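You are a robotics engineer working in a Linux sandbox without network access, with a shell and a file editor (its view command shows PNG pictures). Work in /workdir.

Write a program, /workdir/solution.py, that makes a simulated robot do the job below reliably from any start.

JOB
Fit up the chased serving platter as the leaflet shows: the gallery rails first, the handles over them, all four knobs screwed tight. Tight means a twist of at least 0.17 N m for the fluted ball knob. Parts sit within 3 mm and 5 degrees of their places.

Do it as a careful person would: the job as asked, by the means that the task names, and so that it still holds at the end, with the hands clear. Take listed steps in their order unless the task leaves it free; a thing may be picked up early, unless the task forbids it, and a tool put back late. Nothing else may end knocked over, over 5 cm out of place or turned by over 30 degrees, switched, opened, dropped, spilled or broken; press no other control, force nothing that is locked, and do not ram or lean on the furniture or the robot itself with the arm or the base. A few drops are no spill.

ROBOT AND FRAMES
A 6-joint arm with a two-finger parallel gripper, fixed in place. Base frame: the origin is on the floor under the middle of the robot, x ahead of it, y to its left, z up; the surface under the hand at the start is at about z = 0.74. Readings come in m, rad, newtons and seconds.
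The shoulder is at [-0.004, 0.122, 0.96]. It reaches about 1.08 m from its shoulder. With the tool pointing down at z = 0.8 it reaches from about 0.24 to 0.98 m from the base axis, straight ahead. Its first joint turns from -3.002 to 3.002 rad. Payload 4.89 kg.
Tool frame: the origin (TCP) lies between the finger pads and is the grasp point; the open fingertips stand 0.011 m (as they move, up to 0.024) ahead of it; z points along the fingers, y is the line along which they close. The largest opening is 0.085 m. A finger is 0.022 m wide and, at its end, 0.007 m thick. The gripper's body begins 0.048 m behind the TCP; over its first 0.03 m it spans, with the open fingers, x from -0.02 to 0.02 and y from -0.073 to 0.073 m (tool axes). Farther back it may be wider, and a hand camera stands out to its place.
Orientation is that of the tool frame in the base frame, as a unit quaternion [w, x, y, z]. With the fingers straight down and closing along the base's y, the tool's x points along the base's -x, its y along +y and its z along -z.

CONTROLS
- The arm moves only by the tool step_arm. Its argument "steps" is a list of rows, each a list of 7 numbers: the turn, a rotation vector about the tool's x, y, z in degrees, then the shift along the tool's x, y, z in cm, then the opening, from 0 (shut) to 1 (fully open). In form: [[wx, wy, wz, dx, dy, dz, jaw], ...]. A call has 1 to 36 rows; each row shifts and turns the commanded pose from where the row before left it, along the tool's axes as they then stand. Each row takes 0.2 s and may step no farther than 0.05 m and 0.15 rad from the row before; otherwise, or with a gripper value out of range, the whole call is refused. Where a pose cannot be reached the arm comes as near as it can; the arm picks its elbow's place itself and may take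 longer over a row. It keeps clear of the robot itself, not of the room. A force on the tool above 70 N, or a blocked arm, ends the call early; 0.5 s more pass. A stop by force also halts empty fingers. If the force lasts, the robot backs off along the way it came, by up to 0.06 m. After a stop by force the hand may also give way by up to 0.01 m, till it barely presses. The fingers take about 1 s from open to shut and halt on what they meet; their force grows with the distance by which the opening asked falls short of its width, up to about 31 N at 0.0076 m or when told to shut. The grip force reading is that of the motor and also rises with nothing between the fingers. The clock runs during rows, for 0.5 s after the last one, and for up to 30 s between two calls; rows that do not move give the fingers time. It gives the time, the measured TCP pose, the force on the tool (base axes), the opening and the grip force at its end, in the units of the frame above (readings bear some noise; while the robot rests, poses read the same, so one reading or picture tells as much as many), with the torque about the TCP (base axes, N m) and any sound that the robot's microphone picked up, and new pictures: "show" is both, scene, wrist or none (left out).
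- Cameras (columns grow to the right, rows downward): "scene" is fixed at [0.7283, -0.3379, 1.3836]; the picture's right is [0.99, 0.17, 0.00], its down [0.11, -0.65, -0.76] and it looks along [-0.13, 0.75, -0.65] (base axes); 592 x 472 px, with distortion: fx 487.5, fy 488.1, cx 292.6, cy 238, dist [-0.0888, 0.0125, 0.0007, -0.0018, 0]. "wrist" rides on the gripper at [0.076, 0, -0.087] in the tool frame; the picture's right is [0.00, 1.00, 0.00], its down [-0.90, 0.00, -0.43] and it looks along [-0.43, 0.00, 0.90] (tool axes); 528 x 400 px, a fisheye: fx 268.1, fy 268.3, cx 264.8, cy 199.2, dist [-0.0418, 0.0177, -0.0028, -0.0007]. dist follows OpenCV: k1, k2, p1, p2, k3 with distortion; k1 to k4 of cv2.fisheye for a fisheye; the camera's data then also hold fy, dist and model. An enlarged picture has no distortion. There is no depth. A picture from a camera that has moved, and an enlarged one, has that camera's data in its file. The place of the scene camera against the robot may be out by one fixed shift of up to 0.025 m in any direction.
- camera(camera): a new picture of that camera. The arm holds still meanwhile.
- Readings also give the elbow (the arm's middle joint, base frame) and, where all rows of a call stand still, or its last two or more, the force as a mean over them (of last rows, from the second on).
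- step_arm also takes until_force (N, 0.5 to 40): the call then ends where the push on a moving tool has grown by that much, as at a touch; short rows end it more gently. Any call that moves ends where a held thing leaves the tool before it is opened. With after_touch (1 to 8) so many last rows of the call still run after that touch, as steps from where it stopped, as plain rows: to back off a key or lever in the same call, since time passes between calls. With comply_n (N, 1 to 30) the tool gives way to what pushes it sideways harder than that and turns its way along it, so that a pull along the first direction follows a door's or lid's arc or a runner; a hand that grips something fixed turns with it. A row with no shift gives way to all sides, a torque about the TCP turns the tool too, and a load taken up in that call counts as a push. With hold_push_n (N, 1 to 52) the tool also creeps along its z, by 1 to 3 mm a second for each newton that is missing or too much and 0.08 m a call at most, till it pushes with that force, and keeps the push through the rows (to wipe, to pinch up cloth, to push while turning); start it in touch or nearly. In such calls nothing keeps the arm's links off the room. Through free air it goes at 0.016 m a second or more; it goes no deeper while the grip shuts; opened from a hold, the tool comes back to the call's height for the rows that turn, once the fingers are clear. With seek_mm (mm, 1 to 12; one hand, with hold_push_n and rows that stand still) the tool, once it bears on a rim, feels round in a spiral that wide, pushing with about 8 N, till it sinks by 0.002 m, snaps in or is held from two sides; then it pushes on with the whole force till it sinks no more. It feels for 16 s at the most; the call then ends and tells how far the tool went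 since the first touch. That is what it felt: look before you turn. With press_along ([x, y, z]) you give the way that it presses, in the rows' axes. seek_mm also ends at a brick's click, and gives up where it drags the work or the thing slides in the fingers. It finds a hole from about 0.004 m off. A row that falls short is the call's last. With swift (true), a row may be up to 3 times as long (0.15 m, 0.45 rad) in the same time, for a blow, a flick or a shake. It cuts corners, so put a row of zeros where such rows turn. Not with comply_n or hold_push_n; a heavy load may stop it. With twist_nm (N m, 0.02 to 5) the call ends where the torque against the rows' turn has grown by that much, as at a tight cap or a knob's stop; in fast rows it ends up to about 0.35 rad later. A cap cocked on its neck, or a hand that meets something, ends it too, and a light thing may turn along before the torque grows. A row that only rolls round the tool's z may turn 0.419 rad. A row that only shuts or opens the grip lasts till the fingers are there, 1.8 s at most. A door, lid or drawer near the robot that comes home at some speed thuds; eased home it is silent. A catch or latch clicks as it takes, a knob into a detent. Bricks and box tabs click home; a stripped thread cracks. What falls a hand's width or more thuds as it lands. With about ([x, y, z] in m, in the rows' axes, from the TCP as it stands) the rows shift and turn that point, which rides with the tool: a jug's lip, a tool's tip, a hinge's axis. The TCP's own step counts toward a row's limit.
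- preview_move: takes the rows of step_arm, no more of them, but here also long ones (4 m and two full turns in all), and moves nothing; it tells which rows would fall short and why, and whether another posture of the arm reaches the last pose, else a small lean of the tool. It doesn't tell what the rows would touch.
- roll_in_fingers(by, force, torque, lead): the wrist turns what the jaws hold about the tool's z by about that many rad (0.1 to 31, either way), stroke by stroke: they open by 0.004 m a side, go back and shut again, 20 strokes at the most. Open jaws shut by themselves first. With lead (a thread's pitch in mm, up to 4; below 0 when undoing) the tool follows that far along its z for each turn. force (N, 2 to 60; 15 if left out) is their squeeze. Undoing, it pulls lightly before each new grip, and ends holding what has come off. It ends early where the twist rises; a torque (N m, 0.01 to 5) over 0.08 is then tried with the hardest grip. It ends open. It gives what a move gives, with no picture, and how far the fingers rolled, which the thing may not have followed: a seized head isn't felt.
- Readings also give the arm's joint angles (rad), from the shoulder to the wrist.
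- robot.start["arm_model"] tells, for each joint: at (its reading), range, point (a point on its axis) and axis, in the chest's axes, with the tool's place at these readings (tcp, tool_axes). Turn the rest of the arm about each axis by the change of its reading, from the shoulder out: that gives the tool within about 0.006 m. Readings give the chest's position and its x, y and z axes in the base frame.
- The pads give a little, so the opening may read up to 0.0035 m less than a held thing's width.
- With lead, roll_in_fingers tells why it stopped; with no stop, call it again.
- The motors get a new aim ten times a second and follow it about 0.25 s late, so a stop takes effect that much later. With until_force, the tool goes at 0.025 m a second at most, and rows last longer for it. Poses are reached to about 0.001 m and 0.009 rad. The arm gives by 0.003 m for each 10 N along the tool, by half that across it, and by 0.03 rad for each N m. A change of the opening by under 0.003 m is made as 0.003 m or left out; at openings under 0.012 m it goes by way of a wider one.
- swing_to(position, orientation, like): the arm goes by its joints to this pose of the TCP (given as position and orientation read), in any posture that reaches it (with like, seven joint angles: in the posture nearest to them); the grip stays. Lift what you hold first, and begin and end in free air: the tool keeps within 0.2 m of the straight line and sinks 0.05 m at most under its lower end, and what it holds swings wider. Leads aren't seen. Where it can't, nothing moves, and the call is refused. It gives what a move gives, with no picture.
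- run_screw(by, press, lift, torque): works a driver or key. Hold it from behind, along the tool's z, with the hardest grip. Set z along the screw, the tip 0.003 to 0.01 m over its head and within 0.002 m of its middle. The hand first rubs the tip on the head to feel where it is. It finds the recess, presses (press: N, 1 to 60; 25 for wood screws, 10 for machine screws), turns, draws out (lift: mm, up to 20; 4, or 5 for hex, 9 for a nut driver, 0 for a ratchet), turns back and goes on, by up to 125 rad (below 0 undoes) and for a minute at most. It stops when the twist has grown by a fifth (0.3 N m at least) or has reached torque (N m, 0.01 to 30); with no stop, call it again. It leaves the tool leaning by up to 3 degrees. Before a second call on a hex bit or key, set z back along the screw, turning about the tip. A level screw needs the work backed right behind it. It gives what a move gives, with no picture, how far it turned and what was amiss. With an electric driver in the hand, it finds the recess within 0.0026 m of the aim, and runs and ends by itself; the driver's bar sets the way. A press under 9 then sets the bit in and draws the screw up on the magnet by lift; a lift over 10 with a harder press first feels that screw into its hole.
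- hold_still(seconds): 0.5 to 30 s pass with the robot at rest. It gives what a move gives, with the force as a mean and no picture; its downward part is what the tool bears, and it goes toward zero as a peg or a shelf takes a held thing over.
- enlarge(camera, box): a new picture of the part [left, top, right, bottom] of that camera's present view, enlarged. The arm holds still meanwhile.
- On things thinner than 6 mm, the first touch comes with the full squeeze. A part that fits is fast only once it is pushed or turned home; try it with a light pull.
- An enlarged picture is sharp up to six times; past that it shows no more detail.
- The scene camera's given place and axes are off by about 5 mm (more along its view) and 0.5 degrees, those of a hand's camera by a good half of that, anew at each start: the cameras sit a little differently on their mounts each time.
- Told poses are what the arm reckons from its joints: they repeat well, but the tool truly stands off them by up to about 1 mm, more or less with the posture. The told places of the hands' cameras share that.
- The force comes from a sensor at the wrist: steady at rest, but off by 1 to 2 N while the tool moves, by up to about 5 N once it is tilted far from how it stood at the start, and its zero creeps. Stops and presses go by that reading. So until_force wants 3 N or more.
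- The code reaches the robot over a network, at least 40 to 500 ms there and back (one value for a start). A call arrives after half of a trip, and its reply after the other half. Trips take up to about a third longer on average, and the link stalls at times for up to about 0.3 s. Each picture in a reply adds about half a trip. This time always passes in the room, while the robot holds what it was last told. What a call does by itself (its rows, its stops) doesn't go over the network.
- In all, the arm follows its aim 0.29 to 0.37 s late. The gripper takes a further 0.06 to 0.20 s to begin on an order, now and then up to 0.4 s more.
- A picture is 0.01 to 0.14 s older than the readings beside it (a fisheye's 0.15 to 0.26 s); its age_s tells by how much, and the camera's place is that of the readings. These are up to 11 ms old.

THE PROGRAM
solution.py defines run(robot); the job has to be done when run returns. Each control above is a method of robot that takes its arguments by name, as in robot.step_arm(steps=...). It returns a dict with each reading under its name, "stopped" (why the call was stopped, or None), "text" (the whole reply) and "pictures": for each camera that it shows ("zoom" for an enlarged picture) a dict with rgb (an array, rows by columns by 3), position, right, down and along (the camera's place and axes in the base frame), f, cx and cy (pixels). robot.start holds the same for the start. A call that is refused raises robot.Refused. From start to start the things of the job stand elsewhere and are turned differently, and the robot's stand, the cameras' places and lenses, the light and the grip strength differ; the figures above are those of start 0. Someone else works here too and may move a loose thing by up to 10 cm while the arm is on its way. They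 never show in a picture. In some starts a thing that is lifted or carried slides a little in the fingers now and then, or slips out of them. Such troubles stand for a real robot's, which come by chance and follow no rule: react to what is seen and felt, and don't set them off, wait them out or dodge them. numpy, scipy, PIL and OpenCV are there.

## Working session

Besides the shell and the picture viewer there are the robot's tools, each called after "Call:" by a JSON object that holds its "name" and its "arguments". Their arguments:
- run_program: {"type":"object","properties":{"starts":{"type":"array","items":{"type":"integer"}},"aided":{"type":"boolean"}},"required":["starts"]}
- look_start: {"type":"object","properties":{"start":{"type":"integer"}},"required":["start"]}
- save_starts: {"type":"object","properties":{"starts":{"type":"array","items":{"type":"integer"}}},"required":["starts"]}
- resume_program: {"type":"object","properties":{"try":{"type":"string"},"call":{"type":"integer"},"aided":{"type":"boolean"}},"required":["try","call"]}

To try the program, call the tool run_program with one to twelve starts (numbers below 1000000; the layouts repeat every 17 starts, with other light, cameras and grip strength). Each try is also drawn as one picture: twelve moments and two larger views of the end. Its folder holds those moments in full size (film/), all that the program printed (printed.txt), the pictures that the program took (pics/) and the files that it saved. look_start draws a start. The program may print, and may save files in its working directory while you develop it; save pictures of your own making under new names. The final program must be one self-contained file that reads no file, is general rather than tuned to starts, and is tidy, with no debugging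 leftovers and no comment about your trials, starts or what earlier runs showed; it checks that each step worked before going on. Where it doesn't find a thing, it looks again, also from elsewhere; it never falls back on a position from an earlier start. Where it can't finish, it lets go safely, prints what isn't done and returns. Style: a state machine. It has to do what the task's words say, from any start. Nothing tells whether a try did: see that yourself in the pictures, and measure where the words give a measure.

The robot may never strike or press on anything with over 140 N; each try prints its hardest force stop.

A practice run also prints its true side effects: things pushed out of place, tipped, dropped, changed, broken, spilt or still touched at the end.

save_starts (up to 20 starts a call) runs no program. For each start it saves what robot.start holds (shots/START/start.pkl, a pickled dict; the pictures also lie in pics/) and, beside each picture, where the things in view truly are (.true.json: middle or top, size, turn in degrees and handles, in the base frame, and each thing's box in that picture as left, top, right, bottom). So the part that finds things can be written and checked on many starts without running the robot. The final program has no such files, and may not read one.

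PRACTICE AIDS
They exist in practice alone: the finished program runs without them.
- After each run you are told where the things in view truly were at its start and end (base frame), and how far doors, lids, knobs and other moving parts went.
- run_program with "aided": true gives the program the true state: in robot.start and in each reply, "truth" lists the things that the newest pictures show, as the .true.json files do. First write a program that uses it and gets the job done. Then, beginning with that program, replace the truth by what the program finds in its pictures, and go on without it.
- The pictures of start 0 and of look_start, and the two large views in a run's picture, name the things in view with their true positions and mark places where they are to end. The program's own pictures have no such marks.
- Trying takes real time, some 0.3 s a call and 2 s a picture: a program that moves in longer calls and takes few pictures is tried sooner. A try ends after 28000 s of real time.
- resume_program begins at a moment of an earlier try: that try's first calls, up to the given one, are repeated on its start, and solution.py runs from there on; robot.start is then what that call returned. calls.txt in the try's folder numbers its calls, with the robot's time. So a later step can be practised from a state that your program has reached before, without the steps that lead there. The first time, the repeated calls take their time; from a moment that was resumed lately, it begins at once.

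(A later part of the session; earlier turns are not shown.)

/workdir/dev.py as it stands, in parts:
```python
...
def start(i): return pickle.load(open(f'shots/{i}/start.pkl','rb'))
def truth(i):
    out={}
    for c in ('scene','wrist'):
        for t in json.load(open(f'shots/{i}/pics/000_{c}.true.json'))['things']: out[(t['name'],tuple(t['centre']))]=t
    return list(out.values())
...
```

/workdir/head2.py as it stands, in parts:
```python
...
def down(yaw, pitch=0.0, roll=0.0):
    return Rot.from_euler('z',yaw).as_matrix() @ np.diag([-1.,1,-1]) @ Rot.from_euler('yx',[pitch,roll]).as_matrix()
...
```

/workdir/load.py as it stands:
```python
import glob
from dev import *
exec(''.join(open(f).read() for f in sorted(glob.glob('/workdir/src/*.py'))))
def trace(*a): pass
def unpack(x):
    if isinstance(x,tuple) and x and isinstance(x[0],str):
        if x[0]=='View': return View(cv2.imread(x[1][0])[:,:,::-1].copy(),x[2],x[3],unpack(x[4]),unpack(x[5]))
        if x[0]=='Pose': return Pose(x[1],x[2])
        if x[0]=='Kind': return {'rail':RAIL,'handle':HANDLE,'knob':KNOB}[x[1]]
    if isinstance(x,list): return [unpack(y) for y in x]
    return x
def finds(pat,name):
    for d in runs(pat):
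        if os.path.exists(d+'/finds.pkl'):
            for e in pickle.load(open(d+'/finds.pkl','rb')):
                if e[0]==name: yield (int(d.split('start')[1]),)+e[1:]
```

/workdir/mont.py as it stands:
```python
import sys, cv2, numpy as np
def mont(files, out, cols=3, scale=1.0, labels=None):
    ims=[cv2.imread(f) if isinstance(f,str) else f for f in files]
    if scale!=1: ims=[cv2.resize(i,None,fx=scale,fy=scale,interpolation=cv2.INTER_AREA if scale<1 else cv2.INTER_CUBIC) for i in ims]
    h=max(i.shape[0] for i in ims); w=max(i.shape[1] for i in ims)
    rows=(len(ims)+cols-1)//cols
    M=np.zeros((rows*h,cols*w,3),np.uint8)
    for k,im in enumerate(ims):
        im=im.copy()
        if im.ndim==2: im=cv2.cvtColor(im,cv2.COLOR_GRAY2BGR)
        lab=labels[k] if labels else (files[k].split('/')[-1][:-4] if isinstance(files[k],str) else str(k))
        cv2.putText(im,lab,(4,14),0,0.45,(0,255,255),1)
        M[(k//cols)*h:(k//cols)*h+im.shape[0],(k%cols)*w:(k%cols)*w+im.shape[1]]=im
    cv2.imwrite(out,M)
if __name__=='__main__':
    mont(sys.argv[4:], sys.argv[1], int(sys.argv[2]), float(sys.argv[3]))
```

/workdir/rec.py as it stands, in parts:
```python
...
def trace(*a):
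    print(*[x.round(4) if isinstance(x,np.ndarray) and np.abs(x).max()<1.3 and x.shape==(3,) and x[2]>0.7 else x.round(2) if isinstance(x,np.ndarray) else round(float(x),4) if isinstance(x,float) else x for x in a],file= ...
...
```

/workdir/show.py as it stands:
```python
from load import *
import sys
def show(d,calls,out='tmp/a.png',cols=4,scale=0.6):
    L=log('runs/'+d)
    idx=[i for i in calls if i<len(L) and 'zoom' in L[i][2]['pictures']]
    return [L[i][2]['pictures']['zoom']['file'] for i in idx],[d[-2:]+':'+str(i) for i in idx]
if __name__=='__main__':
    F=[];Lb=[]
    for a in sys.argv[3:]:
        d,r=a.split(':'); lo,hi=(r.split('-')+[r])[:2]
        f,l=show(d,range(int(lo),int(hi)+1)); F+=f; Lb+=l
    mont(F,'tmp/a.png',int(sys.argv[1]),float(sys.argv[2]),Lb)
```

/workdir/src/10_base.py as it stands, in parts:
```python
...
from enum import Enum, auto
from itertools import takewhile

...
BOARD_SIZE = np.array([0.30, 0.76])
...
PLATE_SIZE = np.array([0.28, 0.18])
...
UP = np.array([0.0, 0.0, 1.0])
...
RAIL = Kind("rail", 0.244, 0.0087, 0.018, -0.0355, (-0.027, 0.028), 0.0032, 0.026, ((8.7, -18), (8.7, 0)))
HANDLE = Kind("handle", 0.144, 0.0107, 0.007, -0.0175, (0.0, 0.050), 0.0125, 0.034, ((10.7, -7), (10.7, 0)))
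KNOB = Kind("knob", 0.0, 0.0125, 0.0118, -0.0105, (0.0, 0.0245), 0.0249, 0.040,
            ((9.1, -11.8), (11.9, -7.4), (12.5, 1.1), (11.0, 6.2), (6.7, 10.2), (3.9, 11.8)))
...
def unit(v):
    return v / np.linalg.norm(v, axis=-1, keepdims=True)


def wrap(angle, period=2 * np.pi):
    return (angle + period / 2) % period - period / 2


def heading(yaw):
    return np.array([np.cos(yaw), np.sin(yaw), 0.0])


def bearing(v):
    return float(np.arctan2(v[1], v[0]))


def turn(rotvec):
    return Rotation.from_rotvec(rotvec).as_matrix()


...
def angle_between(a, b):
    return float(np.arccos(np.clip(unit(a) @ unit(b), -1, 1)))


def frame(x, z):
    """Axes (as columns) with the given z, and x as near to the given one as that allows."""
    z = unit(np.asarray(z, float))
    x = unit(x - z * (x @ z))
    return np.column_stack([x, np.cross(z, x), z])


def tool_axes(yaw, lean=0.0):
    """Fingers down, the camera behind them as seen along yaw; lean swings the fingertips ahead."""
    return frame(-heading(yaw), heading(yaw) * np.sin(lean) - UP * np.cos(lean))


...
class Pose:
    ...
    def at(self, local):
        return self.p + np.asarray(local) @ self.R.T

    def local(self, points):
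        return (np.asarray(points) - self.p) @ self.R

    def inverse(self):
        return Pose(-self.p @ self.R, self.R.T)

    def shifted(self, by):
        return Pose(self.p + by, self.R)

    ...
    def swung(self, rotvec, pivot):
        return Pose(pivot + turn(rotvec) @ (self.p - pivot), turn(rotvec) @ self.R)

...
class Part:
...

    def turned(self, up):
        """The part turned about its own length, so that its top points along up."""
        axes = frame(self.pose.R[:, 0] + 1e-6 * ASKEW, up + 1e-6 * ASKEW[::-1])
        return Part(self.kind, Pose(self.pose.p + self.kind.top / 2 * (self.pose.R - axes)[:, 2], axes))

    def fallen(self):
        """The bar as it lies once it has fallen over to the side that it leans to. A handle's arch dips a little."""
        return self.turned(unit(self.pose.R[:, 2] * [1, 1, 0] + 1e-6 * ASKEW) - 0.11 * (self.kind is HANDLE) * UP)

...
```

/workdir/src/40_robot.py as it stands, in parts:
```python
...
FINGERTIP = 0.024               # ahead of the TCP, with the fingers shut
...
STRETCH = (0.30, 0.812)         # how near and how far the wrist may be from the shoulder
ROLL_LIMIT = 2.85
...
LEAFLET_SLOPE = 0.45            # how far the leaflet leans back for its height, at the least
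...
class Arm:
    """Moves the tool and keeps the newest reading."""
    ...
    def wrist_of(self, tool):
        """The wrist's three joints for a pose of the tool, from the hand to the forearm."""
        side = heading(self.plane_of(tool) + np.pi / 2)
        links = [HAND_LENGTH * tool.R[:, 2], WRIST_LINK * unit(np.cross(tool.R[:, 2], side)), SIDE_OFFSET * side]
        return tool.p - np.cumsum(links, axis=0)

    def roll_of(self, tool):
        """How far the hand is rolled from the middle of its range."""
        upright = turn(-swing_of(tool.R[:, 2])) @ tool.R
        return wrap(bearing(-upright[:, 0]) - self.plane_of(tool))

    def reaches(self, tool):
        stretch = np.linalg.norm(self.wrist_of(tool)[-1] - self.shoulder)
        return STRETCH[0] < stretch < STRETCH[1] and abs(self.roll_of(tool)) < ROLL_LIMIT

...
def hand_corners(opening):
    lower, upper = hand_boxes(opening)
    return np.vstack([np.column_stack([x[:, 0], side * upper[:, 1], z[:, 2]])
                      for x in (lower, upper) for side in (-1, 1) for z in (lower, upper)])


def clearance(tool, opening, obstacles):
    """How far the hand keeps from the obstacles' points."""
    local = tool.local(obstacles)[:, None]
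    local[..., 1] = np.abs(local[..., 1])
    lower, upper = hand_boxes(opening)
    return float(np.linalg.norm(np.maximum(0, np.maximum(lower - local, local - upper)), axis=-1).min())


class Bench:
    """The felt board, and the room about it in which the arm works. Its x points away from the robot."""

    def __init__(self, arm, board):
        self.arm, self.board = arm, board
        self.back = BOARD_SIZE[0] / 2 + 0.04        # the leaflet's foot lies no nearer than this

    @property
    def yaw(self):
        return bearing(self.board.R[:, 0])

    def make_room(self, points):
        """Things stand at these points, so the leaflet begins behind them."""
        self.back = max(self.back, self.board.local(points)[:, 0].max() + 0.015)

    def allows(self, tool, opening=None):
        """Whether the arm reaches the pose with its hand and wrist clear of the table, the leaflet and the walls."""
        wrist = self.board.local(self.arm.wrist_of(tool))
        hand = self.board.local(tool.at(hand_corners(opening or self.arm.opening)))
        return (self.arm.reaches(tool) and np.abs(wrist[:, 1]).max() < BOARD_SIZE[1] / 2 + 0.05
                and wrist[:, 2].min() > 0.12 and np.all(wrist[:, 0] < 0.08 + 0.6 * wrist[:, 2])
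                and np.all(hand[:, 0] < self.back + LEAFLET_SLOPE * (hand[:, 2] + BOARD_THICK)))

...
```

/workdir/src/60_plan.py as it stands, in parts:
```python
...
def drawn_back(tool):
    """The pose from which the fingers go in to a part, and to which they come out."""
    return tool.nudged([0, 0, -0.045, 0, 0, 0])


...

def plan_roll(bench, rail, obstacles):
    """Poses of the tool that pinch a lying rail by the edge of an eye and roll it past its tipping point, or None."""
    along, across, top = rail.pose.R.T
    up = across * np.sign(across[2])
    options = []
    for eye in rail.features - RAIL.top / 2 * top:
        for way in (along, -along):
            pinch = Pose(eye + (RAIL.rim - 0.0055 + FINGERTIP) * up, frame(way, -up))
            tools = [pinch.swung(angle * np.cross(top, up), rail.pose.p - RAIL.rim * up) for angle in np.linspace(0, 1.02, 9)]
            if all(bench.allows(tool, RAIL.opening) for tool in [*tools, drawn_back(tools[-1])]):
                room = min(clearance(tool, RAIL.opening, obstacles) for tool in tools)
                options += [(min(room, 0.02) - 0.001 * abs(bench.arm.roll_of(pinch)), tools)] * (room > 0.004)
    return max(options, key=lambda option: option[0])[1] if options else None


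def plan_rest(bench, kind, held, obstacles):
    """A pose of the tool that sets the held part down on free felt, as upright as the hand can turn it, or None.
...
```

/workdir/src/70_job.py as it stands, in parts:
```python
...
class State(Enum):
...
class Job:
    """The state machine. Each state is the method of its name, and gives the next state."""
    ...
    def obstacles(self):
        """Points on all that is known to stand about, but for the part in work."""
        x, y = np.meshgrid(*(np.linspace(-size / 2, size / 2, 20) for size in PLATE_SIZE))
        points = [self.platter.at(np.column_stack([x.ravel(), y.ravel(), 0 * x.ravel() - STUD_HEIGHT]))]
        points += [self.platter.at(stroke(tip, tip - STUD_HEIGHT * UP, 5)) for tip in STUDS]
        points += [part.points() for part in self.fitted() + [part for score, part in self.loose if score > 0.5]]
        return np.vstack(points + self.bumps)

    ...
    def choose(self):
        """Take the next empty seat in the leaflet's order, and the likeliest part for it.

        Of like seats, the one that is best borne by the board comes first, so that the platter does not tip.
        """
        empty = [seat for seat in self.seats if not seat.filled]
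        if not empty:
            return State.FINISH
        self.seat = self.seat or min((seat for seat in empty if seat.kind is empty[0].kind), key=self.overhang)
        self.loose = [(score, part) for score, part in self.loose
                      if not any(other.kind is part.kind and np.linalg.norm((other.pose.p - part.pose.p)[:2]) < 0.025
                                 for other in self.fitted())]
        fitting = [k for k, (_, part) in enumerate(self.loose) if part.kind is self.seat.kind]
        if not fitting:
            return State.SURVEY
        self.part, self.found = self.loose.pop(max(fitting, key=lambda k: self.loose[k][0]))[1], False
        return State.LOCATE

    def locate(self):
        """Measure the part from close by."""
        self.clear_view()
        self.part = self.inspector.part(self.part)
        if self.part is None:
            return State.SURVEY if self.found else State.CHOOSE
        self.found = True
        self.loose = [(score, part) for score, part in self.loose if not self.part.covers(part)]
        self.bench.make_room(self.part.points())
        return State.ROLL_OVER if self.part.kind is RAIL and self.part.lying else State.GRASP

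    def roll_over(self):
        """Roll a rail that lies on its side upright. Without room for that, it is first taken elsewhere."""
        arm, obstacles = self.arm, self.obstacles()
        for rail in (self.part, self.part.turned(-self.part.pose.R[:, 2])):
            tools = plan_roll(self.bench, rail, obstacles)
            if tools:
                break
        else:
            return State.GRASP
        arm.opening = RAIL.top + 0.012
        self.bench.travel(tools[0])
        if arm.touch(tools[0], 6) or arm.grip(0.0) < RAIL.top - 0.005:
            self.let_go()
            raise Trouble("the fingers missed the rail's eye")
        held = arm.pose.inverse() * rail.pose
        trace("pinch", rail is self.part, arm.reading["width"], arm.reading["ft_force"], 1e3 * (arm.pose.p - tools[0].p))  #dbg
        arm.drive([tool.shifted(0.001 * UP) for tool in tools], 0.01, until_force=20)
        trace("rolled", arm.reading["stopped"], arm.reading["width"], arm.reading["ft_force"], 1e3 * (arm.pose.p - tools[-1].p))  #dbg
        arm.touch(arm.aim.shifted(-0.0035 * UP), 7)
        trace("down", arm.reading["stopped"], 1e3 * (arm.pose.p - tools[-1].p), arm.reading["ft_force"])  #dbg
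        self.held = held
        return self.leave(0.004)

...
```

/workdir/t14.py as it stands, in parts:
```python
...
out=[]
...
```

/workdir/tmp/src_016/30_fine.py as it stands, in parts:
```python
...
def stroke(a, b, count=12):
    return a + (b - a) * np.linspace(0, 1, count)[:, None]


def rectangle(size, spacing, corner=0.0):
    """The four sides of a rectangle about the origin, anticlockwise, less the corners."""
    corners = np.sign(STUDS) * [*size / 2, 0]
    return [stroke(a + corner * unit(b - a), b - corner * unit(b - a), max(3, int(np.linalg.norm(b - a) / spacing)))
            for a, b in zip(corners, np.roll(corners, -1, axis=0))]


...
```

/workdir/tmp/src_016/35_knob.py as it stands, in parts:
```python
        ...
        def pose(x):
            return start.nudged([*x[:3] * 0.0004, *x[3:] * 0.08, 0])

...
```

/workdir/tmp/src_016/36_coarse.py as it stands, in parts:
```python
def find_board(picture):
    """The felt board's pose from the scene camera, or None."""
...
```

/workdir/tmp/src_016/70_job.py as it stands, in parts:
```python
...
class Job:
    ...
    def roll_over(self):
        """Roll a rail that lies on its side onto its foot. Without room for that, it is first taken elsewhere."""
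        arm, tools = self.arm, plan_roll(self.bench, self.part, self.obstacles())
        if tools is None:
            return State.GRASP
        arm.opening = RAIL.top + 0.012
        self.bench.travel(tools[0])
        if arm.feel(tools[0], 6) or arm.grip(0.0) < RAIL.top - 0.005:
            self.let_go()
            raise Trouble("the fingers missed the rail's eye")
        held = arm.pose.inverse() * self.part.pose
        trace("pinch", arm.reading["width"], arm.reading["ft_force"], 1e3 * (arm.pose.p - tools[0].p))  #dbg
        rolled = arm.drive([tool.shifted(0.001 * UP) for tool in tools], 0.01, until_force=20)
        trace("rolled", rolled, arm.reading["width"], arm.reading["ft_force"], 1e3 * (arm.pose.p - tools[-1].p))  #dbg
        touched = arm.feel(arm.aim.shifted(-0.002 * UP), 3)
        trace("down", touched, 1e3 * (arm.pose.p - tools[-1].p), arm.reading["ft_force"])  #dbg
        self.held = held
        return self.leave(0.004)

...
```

View /workdir/runs/017_start161/film.png

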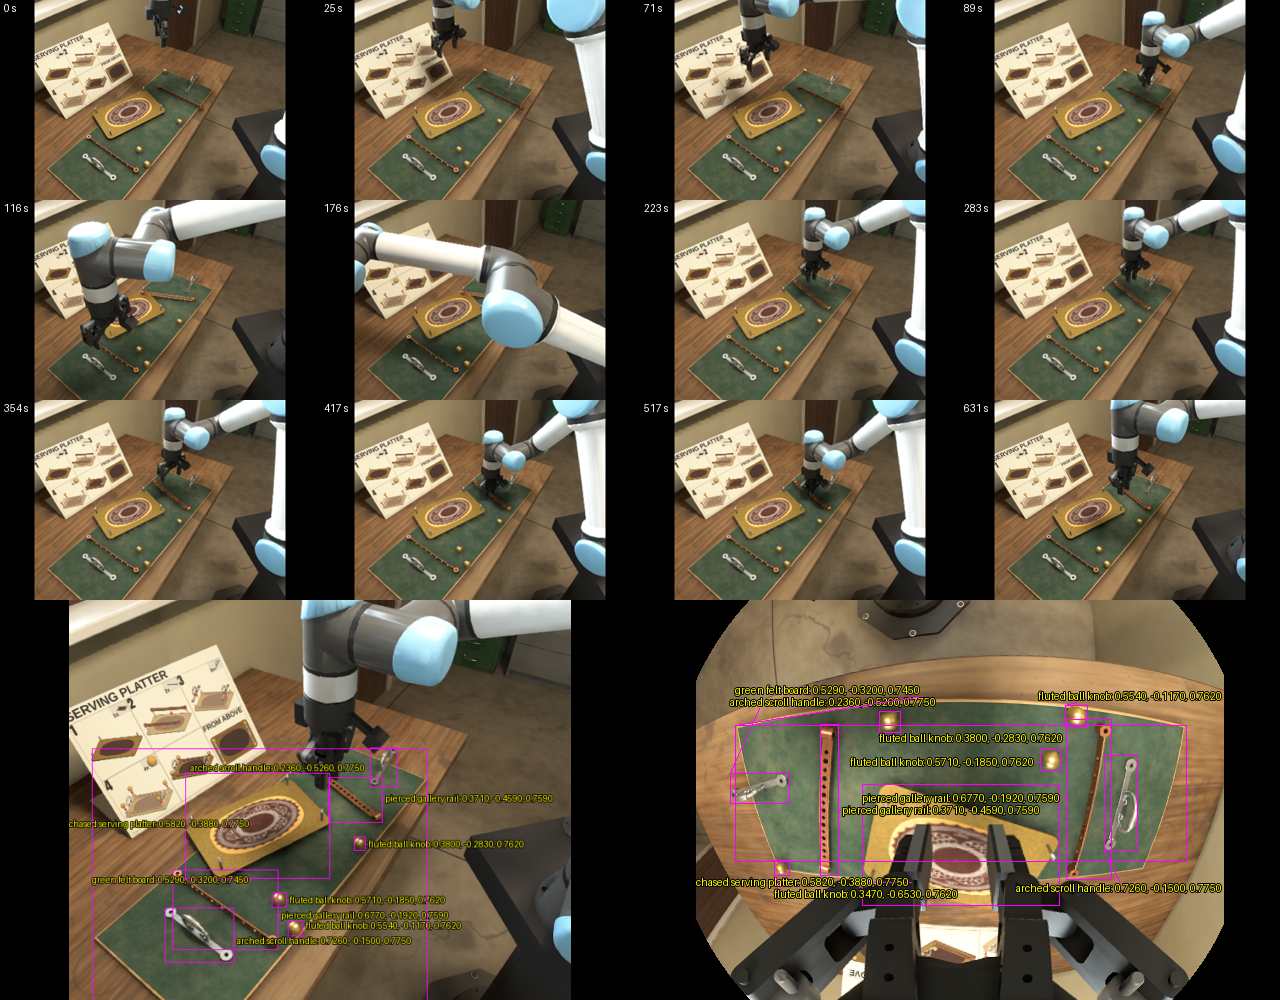

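View /workdir/runs/017_start157/film.png

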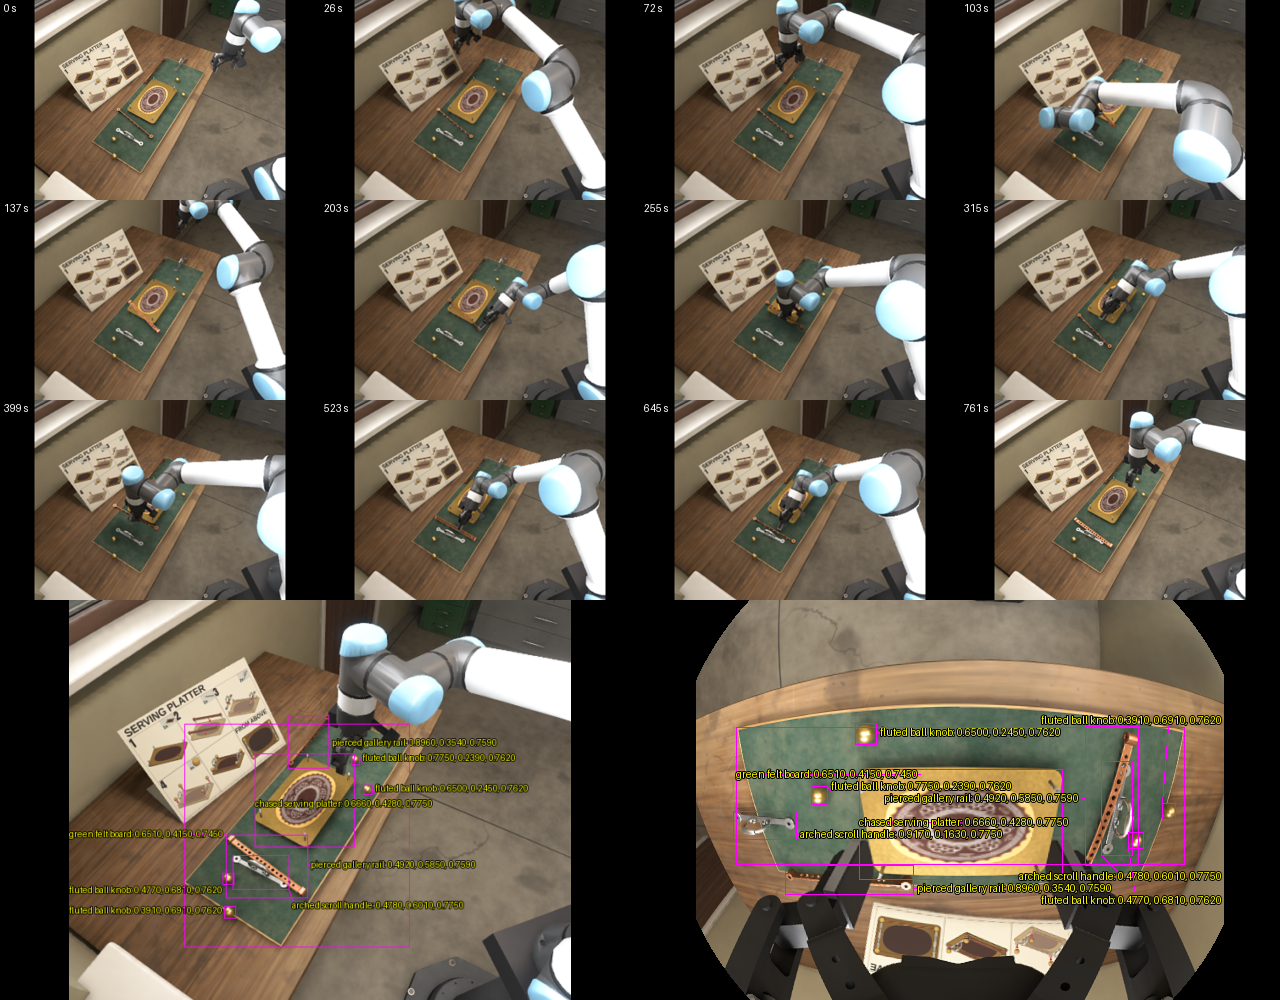

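```bash
cd /workdir && cat dev.py | head -40; ls shots | head -30 | tr '\n' ' '; python3 - <<'EOF'
import json,glob
f=sorted(glob.glob('/workdir/shots/8/pics/*.true.json')); print(f)
t=json.load(open(f[0])); print(json.dumps(t)[:900])
EOF
```

```text
import pickle, json, numpy as np, cv2, glob, os
from mont import mont
np.set_printoptions(precision=4,suppress=True,linewidth=200)
def loadpic(path):
    d=json.load(open(path[:-4]+'.json'))
    for k in ('position','right','down','along','dist'):
        if k in d: d[k]=np.array(d[k],float)
    d['rgb']=cv2.imread(path)[:,:,::-1].copy()
    return d
def start(i): return pickle.load(open(f'shots/{i}/start.pkl','rb'))
def truth(i):
    out={}
    for c in ('scene','wrist'):
        for t in json.load(open(f'shots/{i}/pics/000_{c}.true.json'))['things']: out[(t['name'],tuple(t['centre']))]=t
    return list(out.values())
def save(name,rgb): cv2.imwrite(name,np.clip(rgb,0,255).astype(np.uint8)[:,:,::-1] if rgb.ndim==3 else np.clip(rgb,0,255).astype(np.uint8))
def datasets(pat='runs/00[78]_*/data.pkl'):
    for f in sorted(glob.glob(pat),key=lambda f:int(f.split('start')[1].split('/')[0])):
        yield int(f.split('start')[1].split('/')[0]),pickle.load(open(f,'rb'))
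def log(d):
    L=pickle.load(open(d+'/log.pkl','rb'))
    F={c:iter(sorted(glob.glob('%s/pics/*_%s.png'%(d,c)),key=lambda f:int(os.path.basename(f).split('_')[0]))) for c in ('scene','wrist','zoom')}
    for i,(n,k,r) in enumerate(L):
        for c,p in r['pictures'].items():
            p['file']=next(F[c]); p['rgb']=cv2.imread(p['file'])[:,:,::-1].copy()
    return L
def runs(pat): return sorted(glob.glob('/workdir/runs/'+pat),key=lambda f:int(f.split('start')[1]))
def things(L,upto=None):
    out={}
    for n,k,r in L[:upto]:
        for t in r.get('truth') or []:
            key=[q for q in out if q[0]==t['name'] and np.linalg.norm(np.subtract(q[1],t['centre']))<0.004]
            out[key[0] if key else (t['name'],tuple(t['centre']))]=t
    return list(out.values())
0 1 10 11 12 13 14 15 16 2 3 4 5 6 7 8 9 ['/workdir/shots/8/pics/000_scene.true.json', '/workdir/shots/8/pics/000_wrist.true.json']
{"time_s": 0.0, "things": [{"name": "chased serving platter", "centre": [0.582, -0.388, 0.775], "size": [0.28, 0.18, 0.049], "yaw": 21.0, "tilt": 0, "foot_top_z": [0.75, 0.799], "box": [122, 200, 293, 314]}, {"name": "pierced gallery rail", "centre": [0.677, -0.192, 0.759], "size": [0.262, 0.018, 0.018], "yaw": -49.0, "tilt": 0, "foot_top_z": [0.75, 0.768], "box": [101, 302, 216, 397]}, {"name": "arched scroll handle", "centre": [0.726, -0.15, 0.775], "size": [0.022, 0.166, 0.05], "yaw": -139.0, "tilt": 0, "foot_top_z": [0.75, 0.8], "box": [87, 344, 161, 409]}, {"name": "pierced gallery rail", "centre": [0.334, -0.431, 0.759], "size": [0.262, 0.018, 0.018], "yaw": 130.0, "tilt": 0, "foot_top_z": [0.75, 0.768], "box": [280, 200, 387, 260]}, {"name": "arched scroll handle", "centre": [0.236, -0.526, 0.775], "size": [0.022, 0.166, 0.05], "yaw": 140.0, "tilt": 0, "foot_top_z": [0.75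, 0.8], "
```

```bash
cd /workdir && cat > t27.py <<'EOF'
# for each layout: is there a place to lay a rail down and roll it?
from load import *
import sys,time
class R: pass
def world(i):
    r=R(); r.start=start(i); arm=Arm(r); T=truth(i)
    board=find_board(r.start['pictures']['scene'])
    for t in T:
        if 'felt' in t['name']: board=Pose(np.array([*t['centre'][:2],0.75]),frame(heading(bearing(board.R[:,0])+wrap(np.radians(t['yaw'])-bearing(board.R[:,0]),np.pi/2)),UP))
    bench=Bench(arm,board); parts=[]
    for t in T:
        c=np.array(t['centre']); y=np.radians(t['yaw'])
        if 'platter' in t['name']: pl=Pose(np.array([*c[:2],0.7995]),frame(heading(y),UP))
        if 'rail' in t['name']: parts.append(Part(RAIL,Pose(c-0.009*UP,frame(heading(y),UP))))
        if 'handle' in t['name']: parts.append(Part(HANDLE,Pose(c-0.025*UP,frame(heading(y+np.pi/2),UP))))
        if 'knob' in t['name']: parts.append(Part(KNOB,Pose(c-0.012*UP,np.eye(3))))
    job=Job.__new__(Job); job.platter=pl; job.seats=[]; job.bumps=[]; job.bench=bench; job.arm=arm
    bench.make_room(pl.at(np.vstack(rectangle(PLATE_SIZE,1))))
    return job,parts
if __name__=='__main__':
  for i in range(17):
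    job,parts=world(i); out=[]
    for rail in [p for p in parts if p.kind is RAIL]:
        job.loose=[(1,p) for p in parts if p is not rail]; ob=job.obstacles()
        for held in (Pose(np.array([0,-0.009,0.0185]),frame(np.array([1.,0,0]),np.array([0,1.,0]))),Pose(np.array([-0.027,0,0.0106]),np.eye(3))):
            t0=time.time(); tool=plan_rest(job.bench,RAIL,held,ob)
            if tool is None: out.append('none'); continue
            p=Part(RAIL,tool*held).fallen()
            out.append('%s clr%4.0f %.0fs'%('roll' if plan_roll(job.bench,p,ob) else 'NO  ',1e3*clearance(tool,RAIL.opening,ob),time.time()-t0))
    print(i,len(parts),out)
EOF
time python3 t27.py
```

```text
0 8 ['roll clr  15 0s', 'roll clr   6 0s', 'roll clr  32 0s', 'roll clr  29 0s']
1 8 ['roll clr  14 0s', 'roll clr   0 0s', 'roll clr  45 0s', 'roll clr  41 0s']
2 8 ['roll clr  29 1s', 'roll clr  10 0s', 'roll clr  68 0s', 'roll clr  60 0s']
3 8 ['roll clr  13 0s', 'roll clr   0 0s', 'roll clr  46 0s', 'roll clr   3 0s']
4 8 ['roll clr   9 0s', 'roll clr   0 0s', 'NO   clr  13 0s', 'NO   clr   0 0s']
5 8 ['NO   clr   8 0s', 'NO   clr   0 0s', 'roll clr  44 0s', 'roll clr  10 0s']
6 8 ['roll clr  17 0s', 'roll clr   0 0s', 'roll clr  42 0s', 'roll clr  31 0s']
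7 8 ['roll clr  24 0s', 'roll clr   4 0s', 'roll clr  36 0s', 'roll clr  61 0s']
8 8 ['roll clr  17 0s', 'roll clr   0 0s', 'NO   clr  43 1s', 'NO   clr  34 1s']
9 8 ['roll clr  17 0s', 'roll clr   0 0s', 'roll clr   8 0s', 'roll clr   0 0s']
10 8 ['roll clr  27 0s', 'roll clr  26 0s', 'roll clr  27 0s', 'roll clr  26 0s']
11 8 ['NO   clr  21 0s', 'NO   clr   0 0s', 'roll clr   8 0s', 'NO   clr   0 0s']
12 8 ['roll clr  15 1s', 'NO   clr  28 0s', 'roll clr  26 0s', 'roll clr  46 0s']
13 8 ['roll clr   4 1s', 'roll clr   0 1s', 'roll clr  69 0s', 'roll clr  20 0s']
14 8 ['roll clr  46 1s', 'NO   clr  12 0s', 'roll clr  46 0s', 'roll clr  46 0s']
15 8 ['roll clr  34 0s', 'roll clr   0 0s', 'roll clr  24 0s', 'roll clr  40 0s']
16 8 ['roll clr  14 0s', 'roll clr   5 0s', 'NO   clr  10 0s', 'NO   clr   0 0s']
real	0m25.119s
user	0m25.087s
sys	0m0.152s
```

```bash
cd /workdir && cat > t28.py <<'EOF'
from t27 import *
from collections import Counter
for i,k in ((4,1),(5,0),(8,1),(11,0),(16,1)):
    job,parts=world(i); rail=[p for p in parts if p.kind is RAIL][k]; bench=job.bench; board=bench.board; arm=job.arm
    job.loose=[(1,p) for p in parts if p is not rail]; ob=job.obstacles(); ground=cKDTree(ob[:,:2]); C=Counter(); best=[]
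    for yaw in np.arange(36)*np.pi/18:
      for x in np.linspace(-0.13,0.13,14):
        for y in np.linspace(-0.36,0.36,49):
            p=Part(RAIL,board*Pose(np.array([x,y,0.0087]),turn(yaw*UP)@turn([np.pi/2,0,0])))
            loc=board.local(p.features)[:,:2]
            if (BOARD_SIZE/2-np.abs(loc)).min()<0.012: continue
            g=ground.query(p.pose.at(stroke(np.array([-.13,0,.009]),np.array([.13,0,.009]),27))[:,:2])[0].min()
            if g<0.018: continue
            C['places']+=1
            along,across,top=p.pose.R.T; up=across*np.sign(across[2]); ok=0
            for eye in p.features-RAIL.top/2*top:
              for way in (along,-along):
                pinch=Pose(eye+(RAIL.rim-0.0055+FINGERTIP)*up,frame(way,-up))
                tools=[pinch.swung(a*np.cross(top,up),p.pose.p-RAIL.rim*up) for a in np.linspace(0,1.02,4)]
                room=min(clearance(t,RAIL.opening,ob) for t in tools)
                if room<=0.004: C['room']+=1; continue
                why=set()
                for t in tools+[drawn_back(tools[-1])]:
                    w=board.local(arm.wrist_of(t)); h=board.local(t.at(hand_corners(RAIL.opening))); s=np.linalg.norm(arm.wrist_of(t)[-1]-arm.shoulder)
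                    if s<STRETCH[0]: why.add('near')
                    if s>STRETCH[1]: why.add('far')
                    if abs(arm.roll_of(t))>ROLL_LIMIT: why.add('roll')
                    if np.abs(w[:,1]).max()>0.43: why.add('wall')
                    if w[:,2].min()<0.12: why.add('low')
                    if np.any(w[:,0]>0.08+0.6*w[:,2]): why.add('wleaf')
                    if np.any(h[:,0]>bench.back+LEAFLET_SLOPE*(h[:,2]+0.01)): why.add('hleaf')
                C[','.join(sorted(why))]+=1
                if not why: best.append((round(g,3),round(room,3),round(x,2),round(y,2),round(np.degrees(yaw))))
    print(i,dict(C.most_common(9)),C[''],sorted(best)[-2:])
EOF
time python3 t28.py
```

```text
4 {'room': 224, 'places': 160, 'low,near': 160, 'low': 81, 'far,wall': 53, 'far,hleaf,wall,wleaf': 50, 'wall': 27, 'roll,wall': 13, 'far,hleaf,wall': 11} 3 [(np.float64(0.025), 0.023, np.float64(0.01), np.float64(0.31), 190), (np.float64(0.028), 0.007, np.float64(-0.09), np.float64(-0.27), 120)]
5 {'room': 242, 'places': 125, 'low,near': 49, 'far,wall': 36, 'wall': 23, 'roll,wall': 21, 'near,roll': 20, 'near': 20, 'low,near,roll': 17} 12 [(np.float64(0.029), 0.006, np.float64(0.01), np.float64(0.19), 170), (np.float64(0.039), 0.013, np.float64(0.01), np.float64(0.19), 190)]
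8 {'room': 995, 'places': 475, 'low,near': 290, 'wall': 121, 'hleaf,wleaf': 80, 'far,wall': 75, 'near,roll': 69, 'near': 69, 'roll,wall': 49} 36 [(np.float64(0.044), 0.027, np.float64(0.01), np.float64(-0.2), 160), (np.float64(0.059), 0.008, np.float64(0.01), np.float64(-0.2), 340)]
11 {'room': 384, 'places': 174, 'far,hleaf,wleaf': 87, 'far,wall': 85, 'wall': 21, 'low': 20, 'far,hleaf,wall': 20, 'far,hleaf,roll,wall': 17, 'far': 17} 3 [(np.float64(0.035), 0.004, np.float64(-0.01), np.float64(0.3), 180), (np.float64(0.037), 0.005, np.float64(-0.01), np.float64(0.31), 170)]
16 {'room': 332, 'places': 160, 'low': 83, 'far,wall': 55, 'far,hleaf,wleaf': 31, 'wall': 27, 'far,hleaf,wall,wleaf': 26, 'low,roll': 12, 'far,wall,wleaf': 12} 10 [(np.float64(0.043), 0.007, np.float64(-0.01), np.float64(-0.2), 350), (np.float64(0.046), 0.014, np.float64(0.01), np.float64(-0.2), 350)]
real	0m15.147s
user	0m15.289s
sys	0m0.060s
```

```bash
cd /workdir && python3 - <<'EOF'
def sub(f,a,b,n=1):
    s=open(f).read(); assert s.count(a)>=1,(f,a); assert n!=1 or s.count(a)==1,(f,a,s.count(a)); open(f,'w').write(s.replace(a,b))
B,R,I,P,J='src/10_base.py','src/40_robot.py','src/50_inspect.py','src/60_plan.py','src/70_job.py'
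a=open(P).read(); i=a.index("def plan_roll(")
a=a[:i]+'''def plan_roll(bench, rail, obstacles, room):
    """Poses of the tool that pinch a rail by the top of an eye and roll it past its tipping point, or None.

    A rail on its side is rolled toward its foot, one that is upside down either way. It has to stay flat on the felt.
    """
    along, _, top = rail.pose.R.T
    eyes, side, half = rail.features - RAIL.top / 2 * top, unit(np.cross(UP, along)), RAIL.top / 2
    options = []
    for way in (side, -side):
        ends = bench.board.local(np.vstack([eyes, eyes + 2 * half * way]) - half * UP)
        if way @ top > 0.5 or np.any(np.abs(ends) > [*BOARD_SIZE / 2 - room, 0.005]):
            continue
        for eye, facing in product(eyes, (along, -along)):
            pinch = Pose(eye + (half - 0.0055 + FINGERTIP) * UP, frame(facing, -UP))
            tools = [pinch.swung(angle * np.cross(UP, way), eye + half * (way - UP)) for angle in np.linspace(0, 1.02, 9)]
            if all(bench.allows(tool, RAIL.top) for tool in [drawn_back(tools[-1]), *tools]):
                clear = min(clearance(tool, RAIL.top, obstacles) for tool in tools)
                options += [(min(clear, 0.02) - 0.001 * abs(bench.arm.roll_of(pinch)), tools)] * (clear > room)
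    return max(options, key=lambda option: option[0])[1] if options else None


def free_spots(bench, points, obstacles):
    """Poses at which a thing with these points lies clear on the felt; the roomiest and nearest come first."""
    spots = np.array(list(product(np.linspace(-0.12, 0.12, 13), np.linspace(-0.36, 0.36, 49), [0])))
    ground = cKDTree(bench.board.local(obstacles)[:, :2])
    far = np.linalg.norm(bench.board.at(spots) - bench.arm.pose.p, axis=1)
    found = []
    for yaw in np.arange(-18, 18) * np.pi / 18:
        spread = (spots[:, None] + points[::3] @ turn(yaw * UP).T)[..., :2]
        rooms = np.minimum(3 * (BOARD_SIZE / 2 - np.abs(spread)).min((1, 2)), ground.query(spread)[0].min(1) - 0.01)
        merits = np.minimum(rooms, 0.05) - 0.02 * far - 0.002 * abs(yaw)
        found += [(merits[k], spots[k], yaw) for k in np.nonzero(rooms > 0.005)[0]]
    return (bench.board * Pose(spot, turn(yaw * UP)) for _, spot, yaw in sorted(found, key=lambda entry: -entry[0]))


def plan_rest(bench, kind, held, obstacles):
    """A pose of the tool that sets the held part down on free felt, as upright as the hand can turn it, or None.

    A rail is laid flat on whichever side is down. If that is not its foot, there has to be room to roll it over.
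    """
    arm, up = bench.arm, held.R[:, 2]
    if kind is RAIL:
        up = min([*held.R.T[1:], *-held.R.T[1:]], key=lambda axis: axis[2])
    way = unit(up * [1, 1, 0] + 1e-9)
    tilt = min(angle_between(up, -UP), 0.35 if way[0] < -0.4 else 1.22 if kind is HANDLE else 1.08)
    level = Pose(np.zeros(3), tool_axes(0) @ turn(tilt * np.cross(-UP, way)).T)
    points = Part(kind, level * held).points()
    level = level.shifted(-np.append(points[:, :2].mean(0), points[:, 2].min()))
    for spot in free_spots(bench, points + level.p, obstacles):
        tool, over = spot * level, Pose(spot.p + 0.2 * UP, tool_axes(bench.yaw))
        part = Part(kind, tool * held)
        if (arm.reaches(over) and arm.reaches(drawn_back(tool)) and bench.allows(tool, kind.opening)
                and clearance(tool, kind.opening, obstacles) > 0.008
                and (not part.needs_rolling or plan_roll(bench, part, obstacles, 0.008))):
            return tool
    return None
'''
open(P,'w').write(a)
sub(B,"import takewhile","import product, takewhile")
sub(B,'''    def turned(self, up):''','''    @property
    def needs_rolling(self):
        return self.kind is RAIL and self.tilt > 0.8

    def turned(self, up):''')
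a=open(J).read(); i=a.index("    def roll_over(self):"); j=a.index("        arm.opening = RAIL.top + 0.012")
a=a[:i]+'''    def roll_over(self):
        """Roll a rail that is not on its foot by a quarter turn. Without room for that, it is first taken elsewhere."""
        arm, tools = self.arm, plan_roll(self.bench, self.part, self.obstacles(), 0.002)
        if tools is None:
            return State.GRASP
'''+a[j:]
open(J,'w').write(a)
sub(J,"held = arm.pose.inverse() * rail.pose","held = arm.pose.inverse() * self.part.pose")
sub(J,'trace("pinch", rail is self.part,','trace("pinch", round(self.part.tilt, 1),')
sub(J,'trace("down", arm.reading["stopped"], 1e3 * (arm.pose.p - tools[-1].p)','trace("down", bool(arm.reading["stopped"]), 1e3 * (arm.pose.p - tools[-1].p)')
sub(J,"State.ROLL_OVER if self.part.kind is RAIL and self.part.lying else","State.ROLL_OVER if self.part.needs_rolling else")
sub(J,'''        fitting = [k for k, (_, part) in enumerate(self.loose) if part.kind is self.seat.kind]
        if not fitting:
            return State.SURVEY
        self.part, self.found = self.loose.pop(max(fitting, key=lambda k: self.loose[k][0]))[1], False
''','''        ranks = [(score > 0.55 and not part.lying, score, k) for k, (score, part) in enumerate(self.loose)
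                 if part.kind is self.seat.kind]
        if not ranks:
            return State.SURVEY
        self.part, self.found = self.loose.pop(max(ranks)[-1])[1], False
''')
sub(J,'''so that the platter does not tip.
''','''so that the platter does not tip.
        Of like parts, one that has fallen over comes last, when there is more room to stand it up.
''')
sub('t27.py',"p=Part(RAIL,tool*held).fallen()","p=Part(RAIL,tool*held)")
sub('t27.py',"plan_roll(job.bench,p,ob)","plan_roll(job.bench,p,ob,0.002)")
EOF
time python3 t27.py
```

```text
0 8 ['roll clr  25 0s', 'roll clr  30 0s', 'roll clr  31 0s', 'roll clr  37 0s']
1 8 ['roll clr  15 1s', 'roll clr  20 1s', 'roll clr  38 0s', 'roll clr  71 1s']
2 8 ['roll clr  30 1s', 'roll clr  35 1s', 'roll clr  46 0s', 'roll clr  49 0s']
3 8 ['roll clr  12 0s', 'roll clr  13 0s', 'roll clr  38 1s', 'roll clr  48 1s']
4 8 ['roll clr  27 1s', 'roll clr  13 0s', 'none', 'roll clr  20 1s']
5 8 ['none', 'roll clr  18 1s', 'roll clr  19 1s', 'roll clr  21 0s']
6 8 ['roll clr  28 0s', 'roll clr  27 0s', 'roll clr  40 0s', 'roll clr  59 0s']
7 8 ['roll clr  35 0s', 'roll clr  42 0s', 'roll clr  28 0s', 'roll clr  25 1s']
8 8 ['roll clr  32 0s', 'roll clr  32 0s', 'roll clr  42 1s', 'roll clr  43 1s']
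9 8 ['roll clr  17 0s', 'roll clr  18 0s', 'roll clr  11 1s', 'roll clr  13 0s']
10 8 ['roll clr  27 0s', 'roll clr  27 0s', 'roll clr  27 0s', 'roll clr  40 0s']
11 8 ['none', 'none', 'roll clr  14 1s', 'roll clr  16 0s']
12 8 ['roll clr  25 2s', 'roll clr  42 0s', 'roll clr  34 1s', 'roll clr  38 2s']
13 8 ['roll clr   8 3s', 'roll clr  38 3s', 'roll clr  74 1s', 'roll clr  66 1s']
14 8 ['roll clr  35 1s', 'roll clr  52 1s', 'roll clr  47 1s', 'roll clr  42 1s']
15 8 ['roll clr  40 1s', 'roll clr  51 1s', 'roll clr  30 1s', 'roll clr  32 1s']
16 8 ['roll clr  27 1s', 'roll clr  34 1s', 'roll clr   9 1s', 'roll clr  13 1s']
real	0m45.994s
user	0m46.000s
sys	0m0.095s
```

```bash
cd /workdir && grep -n -B4 -A2 "touched on the way down \[ -0.24" runs/017_start150/trace.txt | cut -c1-150;  grep -n -B7 -A2 "touched on the way down" runs/017_start154/trace.txt | cut -c1-150; grep -n -A22 "dropped rail" runs/017_start151/trace.txt | cut -c1-220
```

```text
59-== LOCATE 379.6 226
60-knob 0.47 [0.4744 0.53   0.7604] [ 0.52 -0.16 -0.84] [ 3.07 -0.24  0.42]
61-== GRASP 419.2 234
62-glimpse (0.57, [-0.93, -0.02], np.float64(-0.1)) 0.0403
63:touched on the way down [ -0.24   0.45 -14.39] [0.1, 0.7, 1.5]
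64-== SURVEY 433.2 241
65-[('r', 0.68, [0.522, 0.327]), ('r', 0.65, [0.743, 0.308]), ('h', np.float64(0.68), [0.763, 0.207]), ('h', 0.7, [0.327, 0.703]), ('k', 0.83, [0.83, 
70-[('r', 0.69, [0.785, 0.198]), ('r', 0.57, [0.45, 0.482]), ('h', 0.68, [0.789, -0.007]), ('k', 0.83, [0.593, 0.157]), ('k', 0.81, [0.378, 0.354]), (
71-== CHOOSE 396.2 231
72-== LOCATE 396.2 231
73-handle 0 [None, None, None, None] [0.5091 0.4968 0.7565] [0. 0. 0.]
74-handle 0 [None, None, None, None] [0.5091 0.4968 0.7565] [0. 0. 0.]
75-lying handle 2 [0.48, 0.52] [0.5083 0.5013 0.762 ] [ 0.26 -0.96 -0.11] [0.05 1.18 1.64]
76-== GRASP 428.0 241
77:touched on the way down [-0.35  0.38 -9.66] [-0.4, 0.6, 1.5]
78-== SURVEY 439.1 247
79-[('r', 0.67, [0.785, 0.201]), ('r', 0.59, [0.451, 0.48]), ('h', 0.7, [0.787, -0.006]), ('k', 0.81, [0.593, 0.158]), ('k', 0.8, [0.377, 0.355]), ('k
14:dropped rail [0.4898 0.3523 0.8741]
15-[('r', 0.65, [0.724, 0.097]), ('r', 0.47, [0.509, 0.342]), ('r', 0.45, [0.517, 0.333]), ('r', 0.44, [0.524, 0.339]), ('h', np.float64(0.65), [0.361, 0.469]), ('h', 0.7, [0.744, -0.071]), ('k', 0.82, [0.47, 0.552]), ('
16-== CHOOSE 148.7 96
17-== LOCATE 148.7 96
18-rail 2 [None, (0.87, 0.02), None, (0.87, 0.02)] [0.5146 0.343  0.7456] [6.09 1.14 3.65]
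19-rail 2 [None, (0.87, 0.02), None, (0.87, 0.02)] [0.5146 0.343  0.7456] [6.09 1.14 3.65]
20-== CHOOSE 186.3 104
21-== LOCATE 186.3 104
22-rail 2 [None, (0.87, 0.02), None, (0.88, 0.02)] [0.5202 0.332  0.7454] [ 3.06 -0.67  3.42]
23-rail 2 [None, (0.87, 0.02), None, (0.88, 0.02)] [0.5202 0.332  0.7454] [ 3.06 -0.67  3.42]
24-== CHOOSE 192.8 112
25-== LOCATE 192.8 112
26-rail 2 [None, (0.86, 0.02), None, (0.87, 0.01)] [0.519  0.3349 0.7458] [-4.95 -4.25  3.78]
27-rail 4 [(0.71, 0.01), (0.86, 0.02), (0.63, 0.02), (0.87, 0.01)] [0.5186 0.3404 0.7624] [-5.37  1.22 20.36]
28-== GRASP 199.2 120
29-glimpse (0.84, [-0.28, -0.48], np.float64(-0.3)) 0.0127
30-grip 0.0032 35.2 [-0.5, 0.3, 0.3] [-27.56   0.43  27.89] True 5
31-glimpse (0.82, [0.08, -0.21], np.float64(-0.8)) 0.0032
32-== ALIGN 210.7 127
33-RIGHTED rail
34-rest [-27.47 209.96  27.98] [-0. -0. -1.] 0.193
35-down True [ 0.26 -0.16 -0.98] [-0.2, 0.8, 2.3]
36-== CHOOSE 227.6 135
```

```bash
cd /workdir && python3 show.py 4 0.55 017_start150:226-240 017_start154:232-246 && python3 - <<'EOF'
import pickle
for d,a,b in (('150',234,242),('154',241,248)):
    L=pickle.load(open(f'/workdir/runs/017_start{d}/log.pkl','rb'))
    for i in range(a,b):
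        n,k,r=L[i]; print(d,i,n,len(k.get('steps',[])),k.get('until_force'),r['position'],r['ft_force'],r['moment'],r['width'],(r['stopped'] or '')[:30])
EOF
```

```text
150 234 step_arm 20 None [0.4784, 0.5296, 0.8695] [-0.3, 0.9, 0.1] [-0.13, -0.02, 0.02] 0.0403 Traceback (most recent call last):
  File "<stdin>", line 5, in <module>
KeyError: 'position'
```

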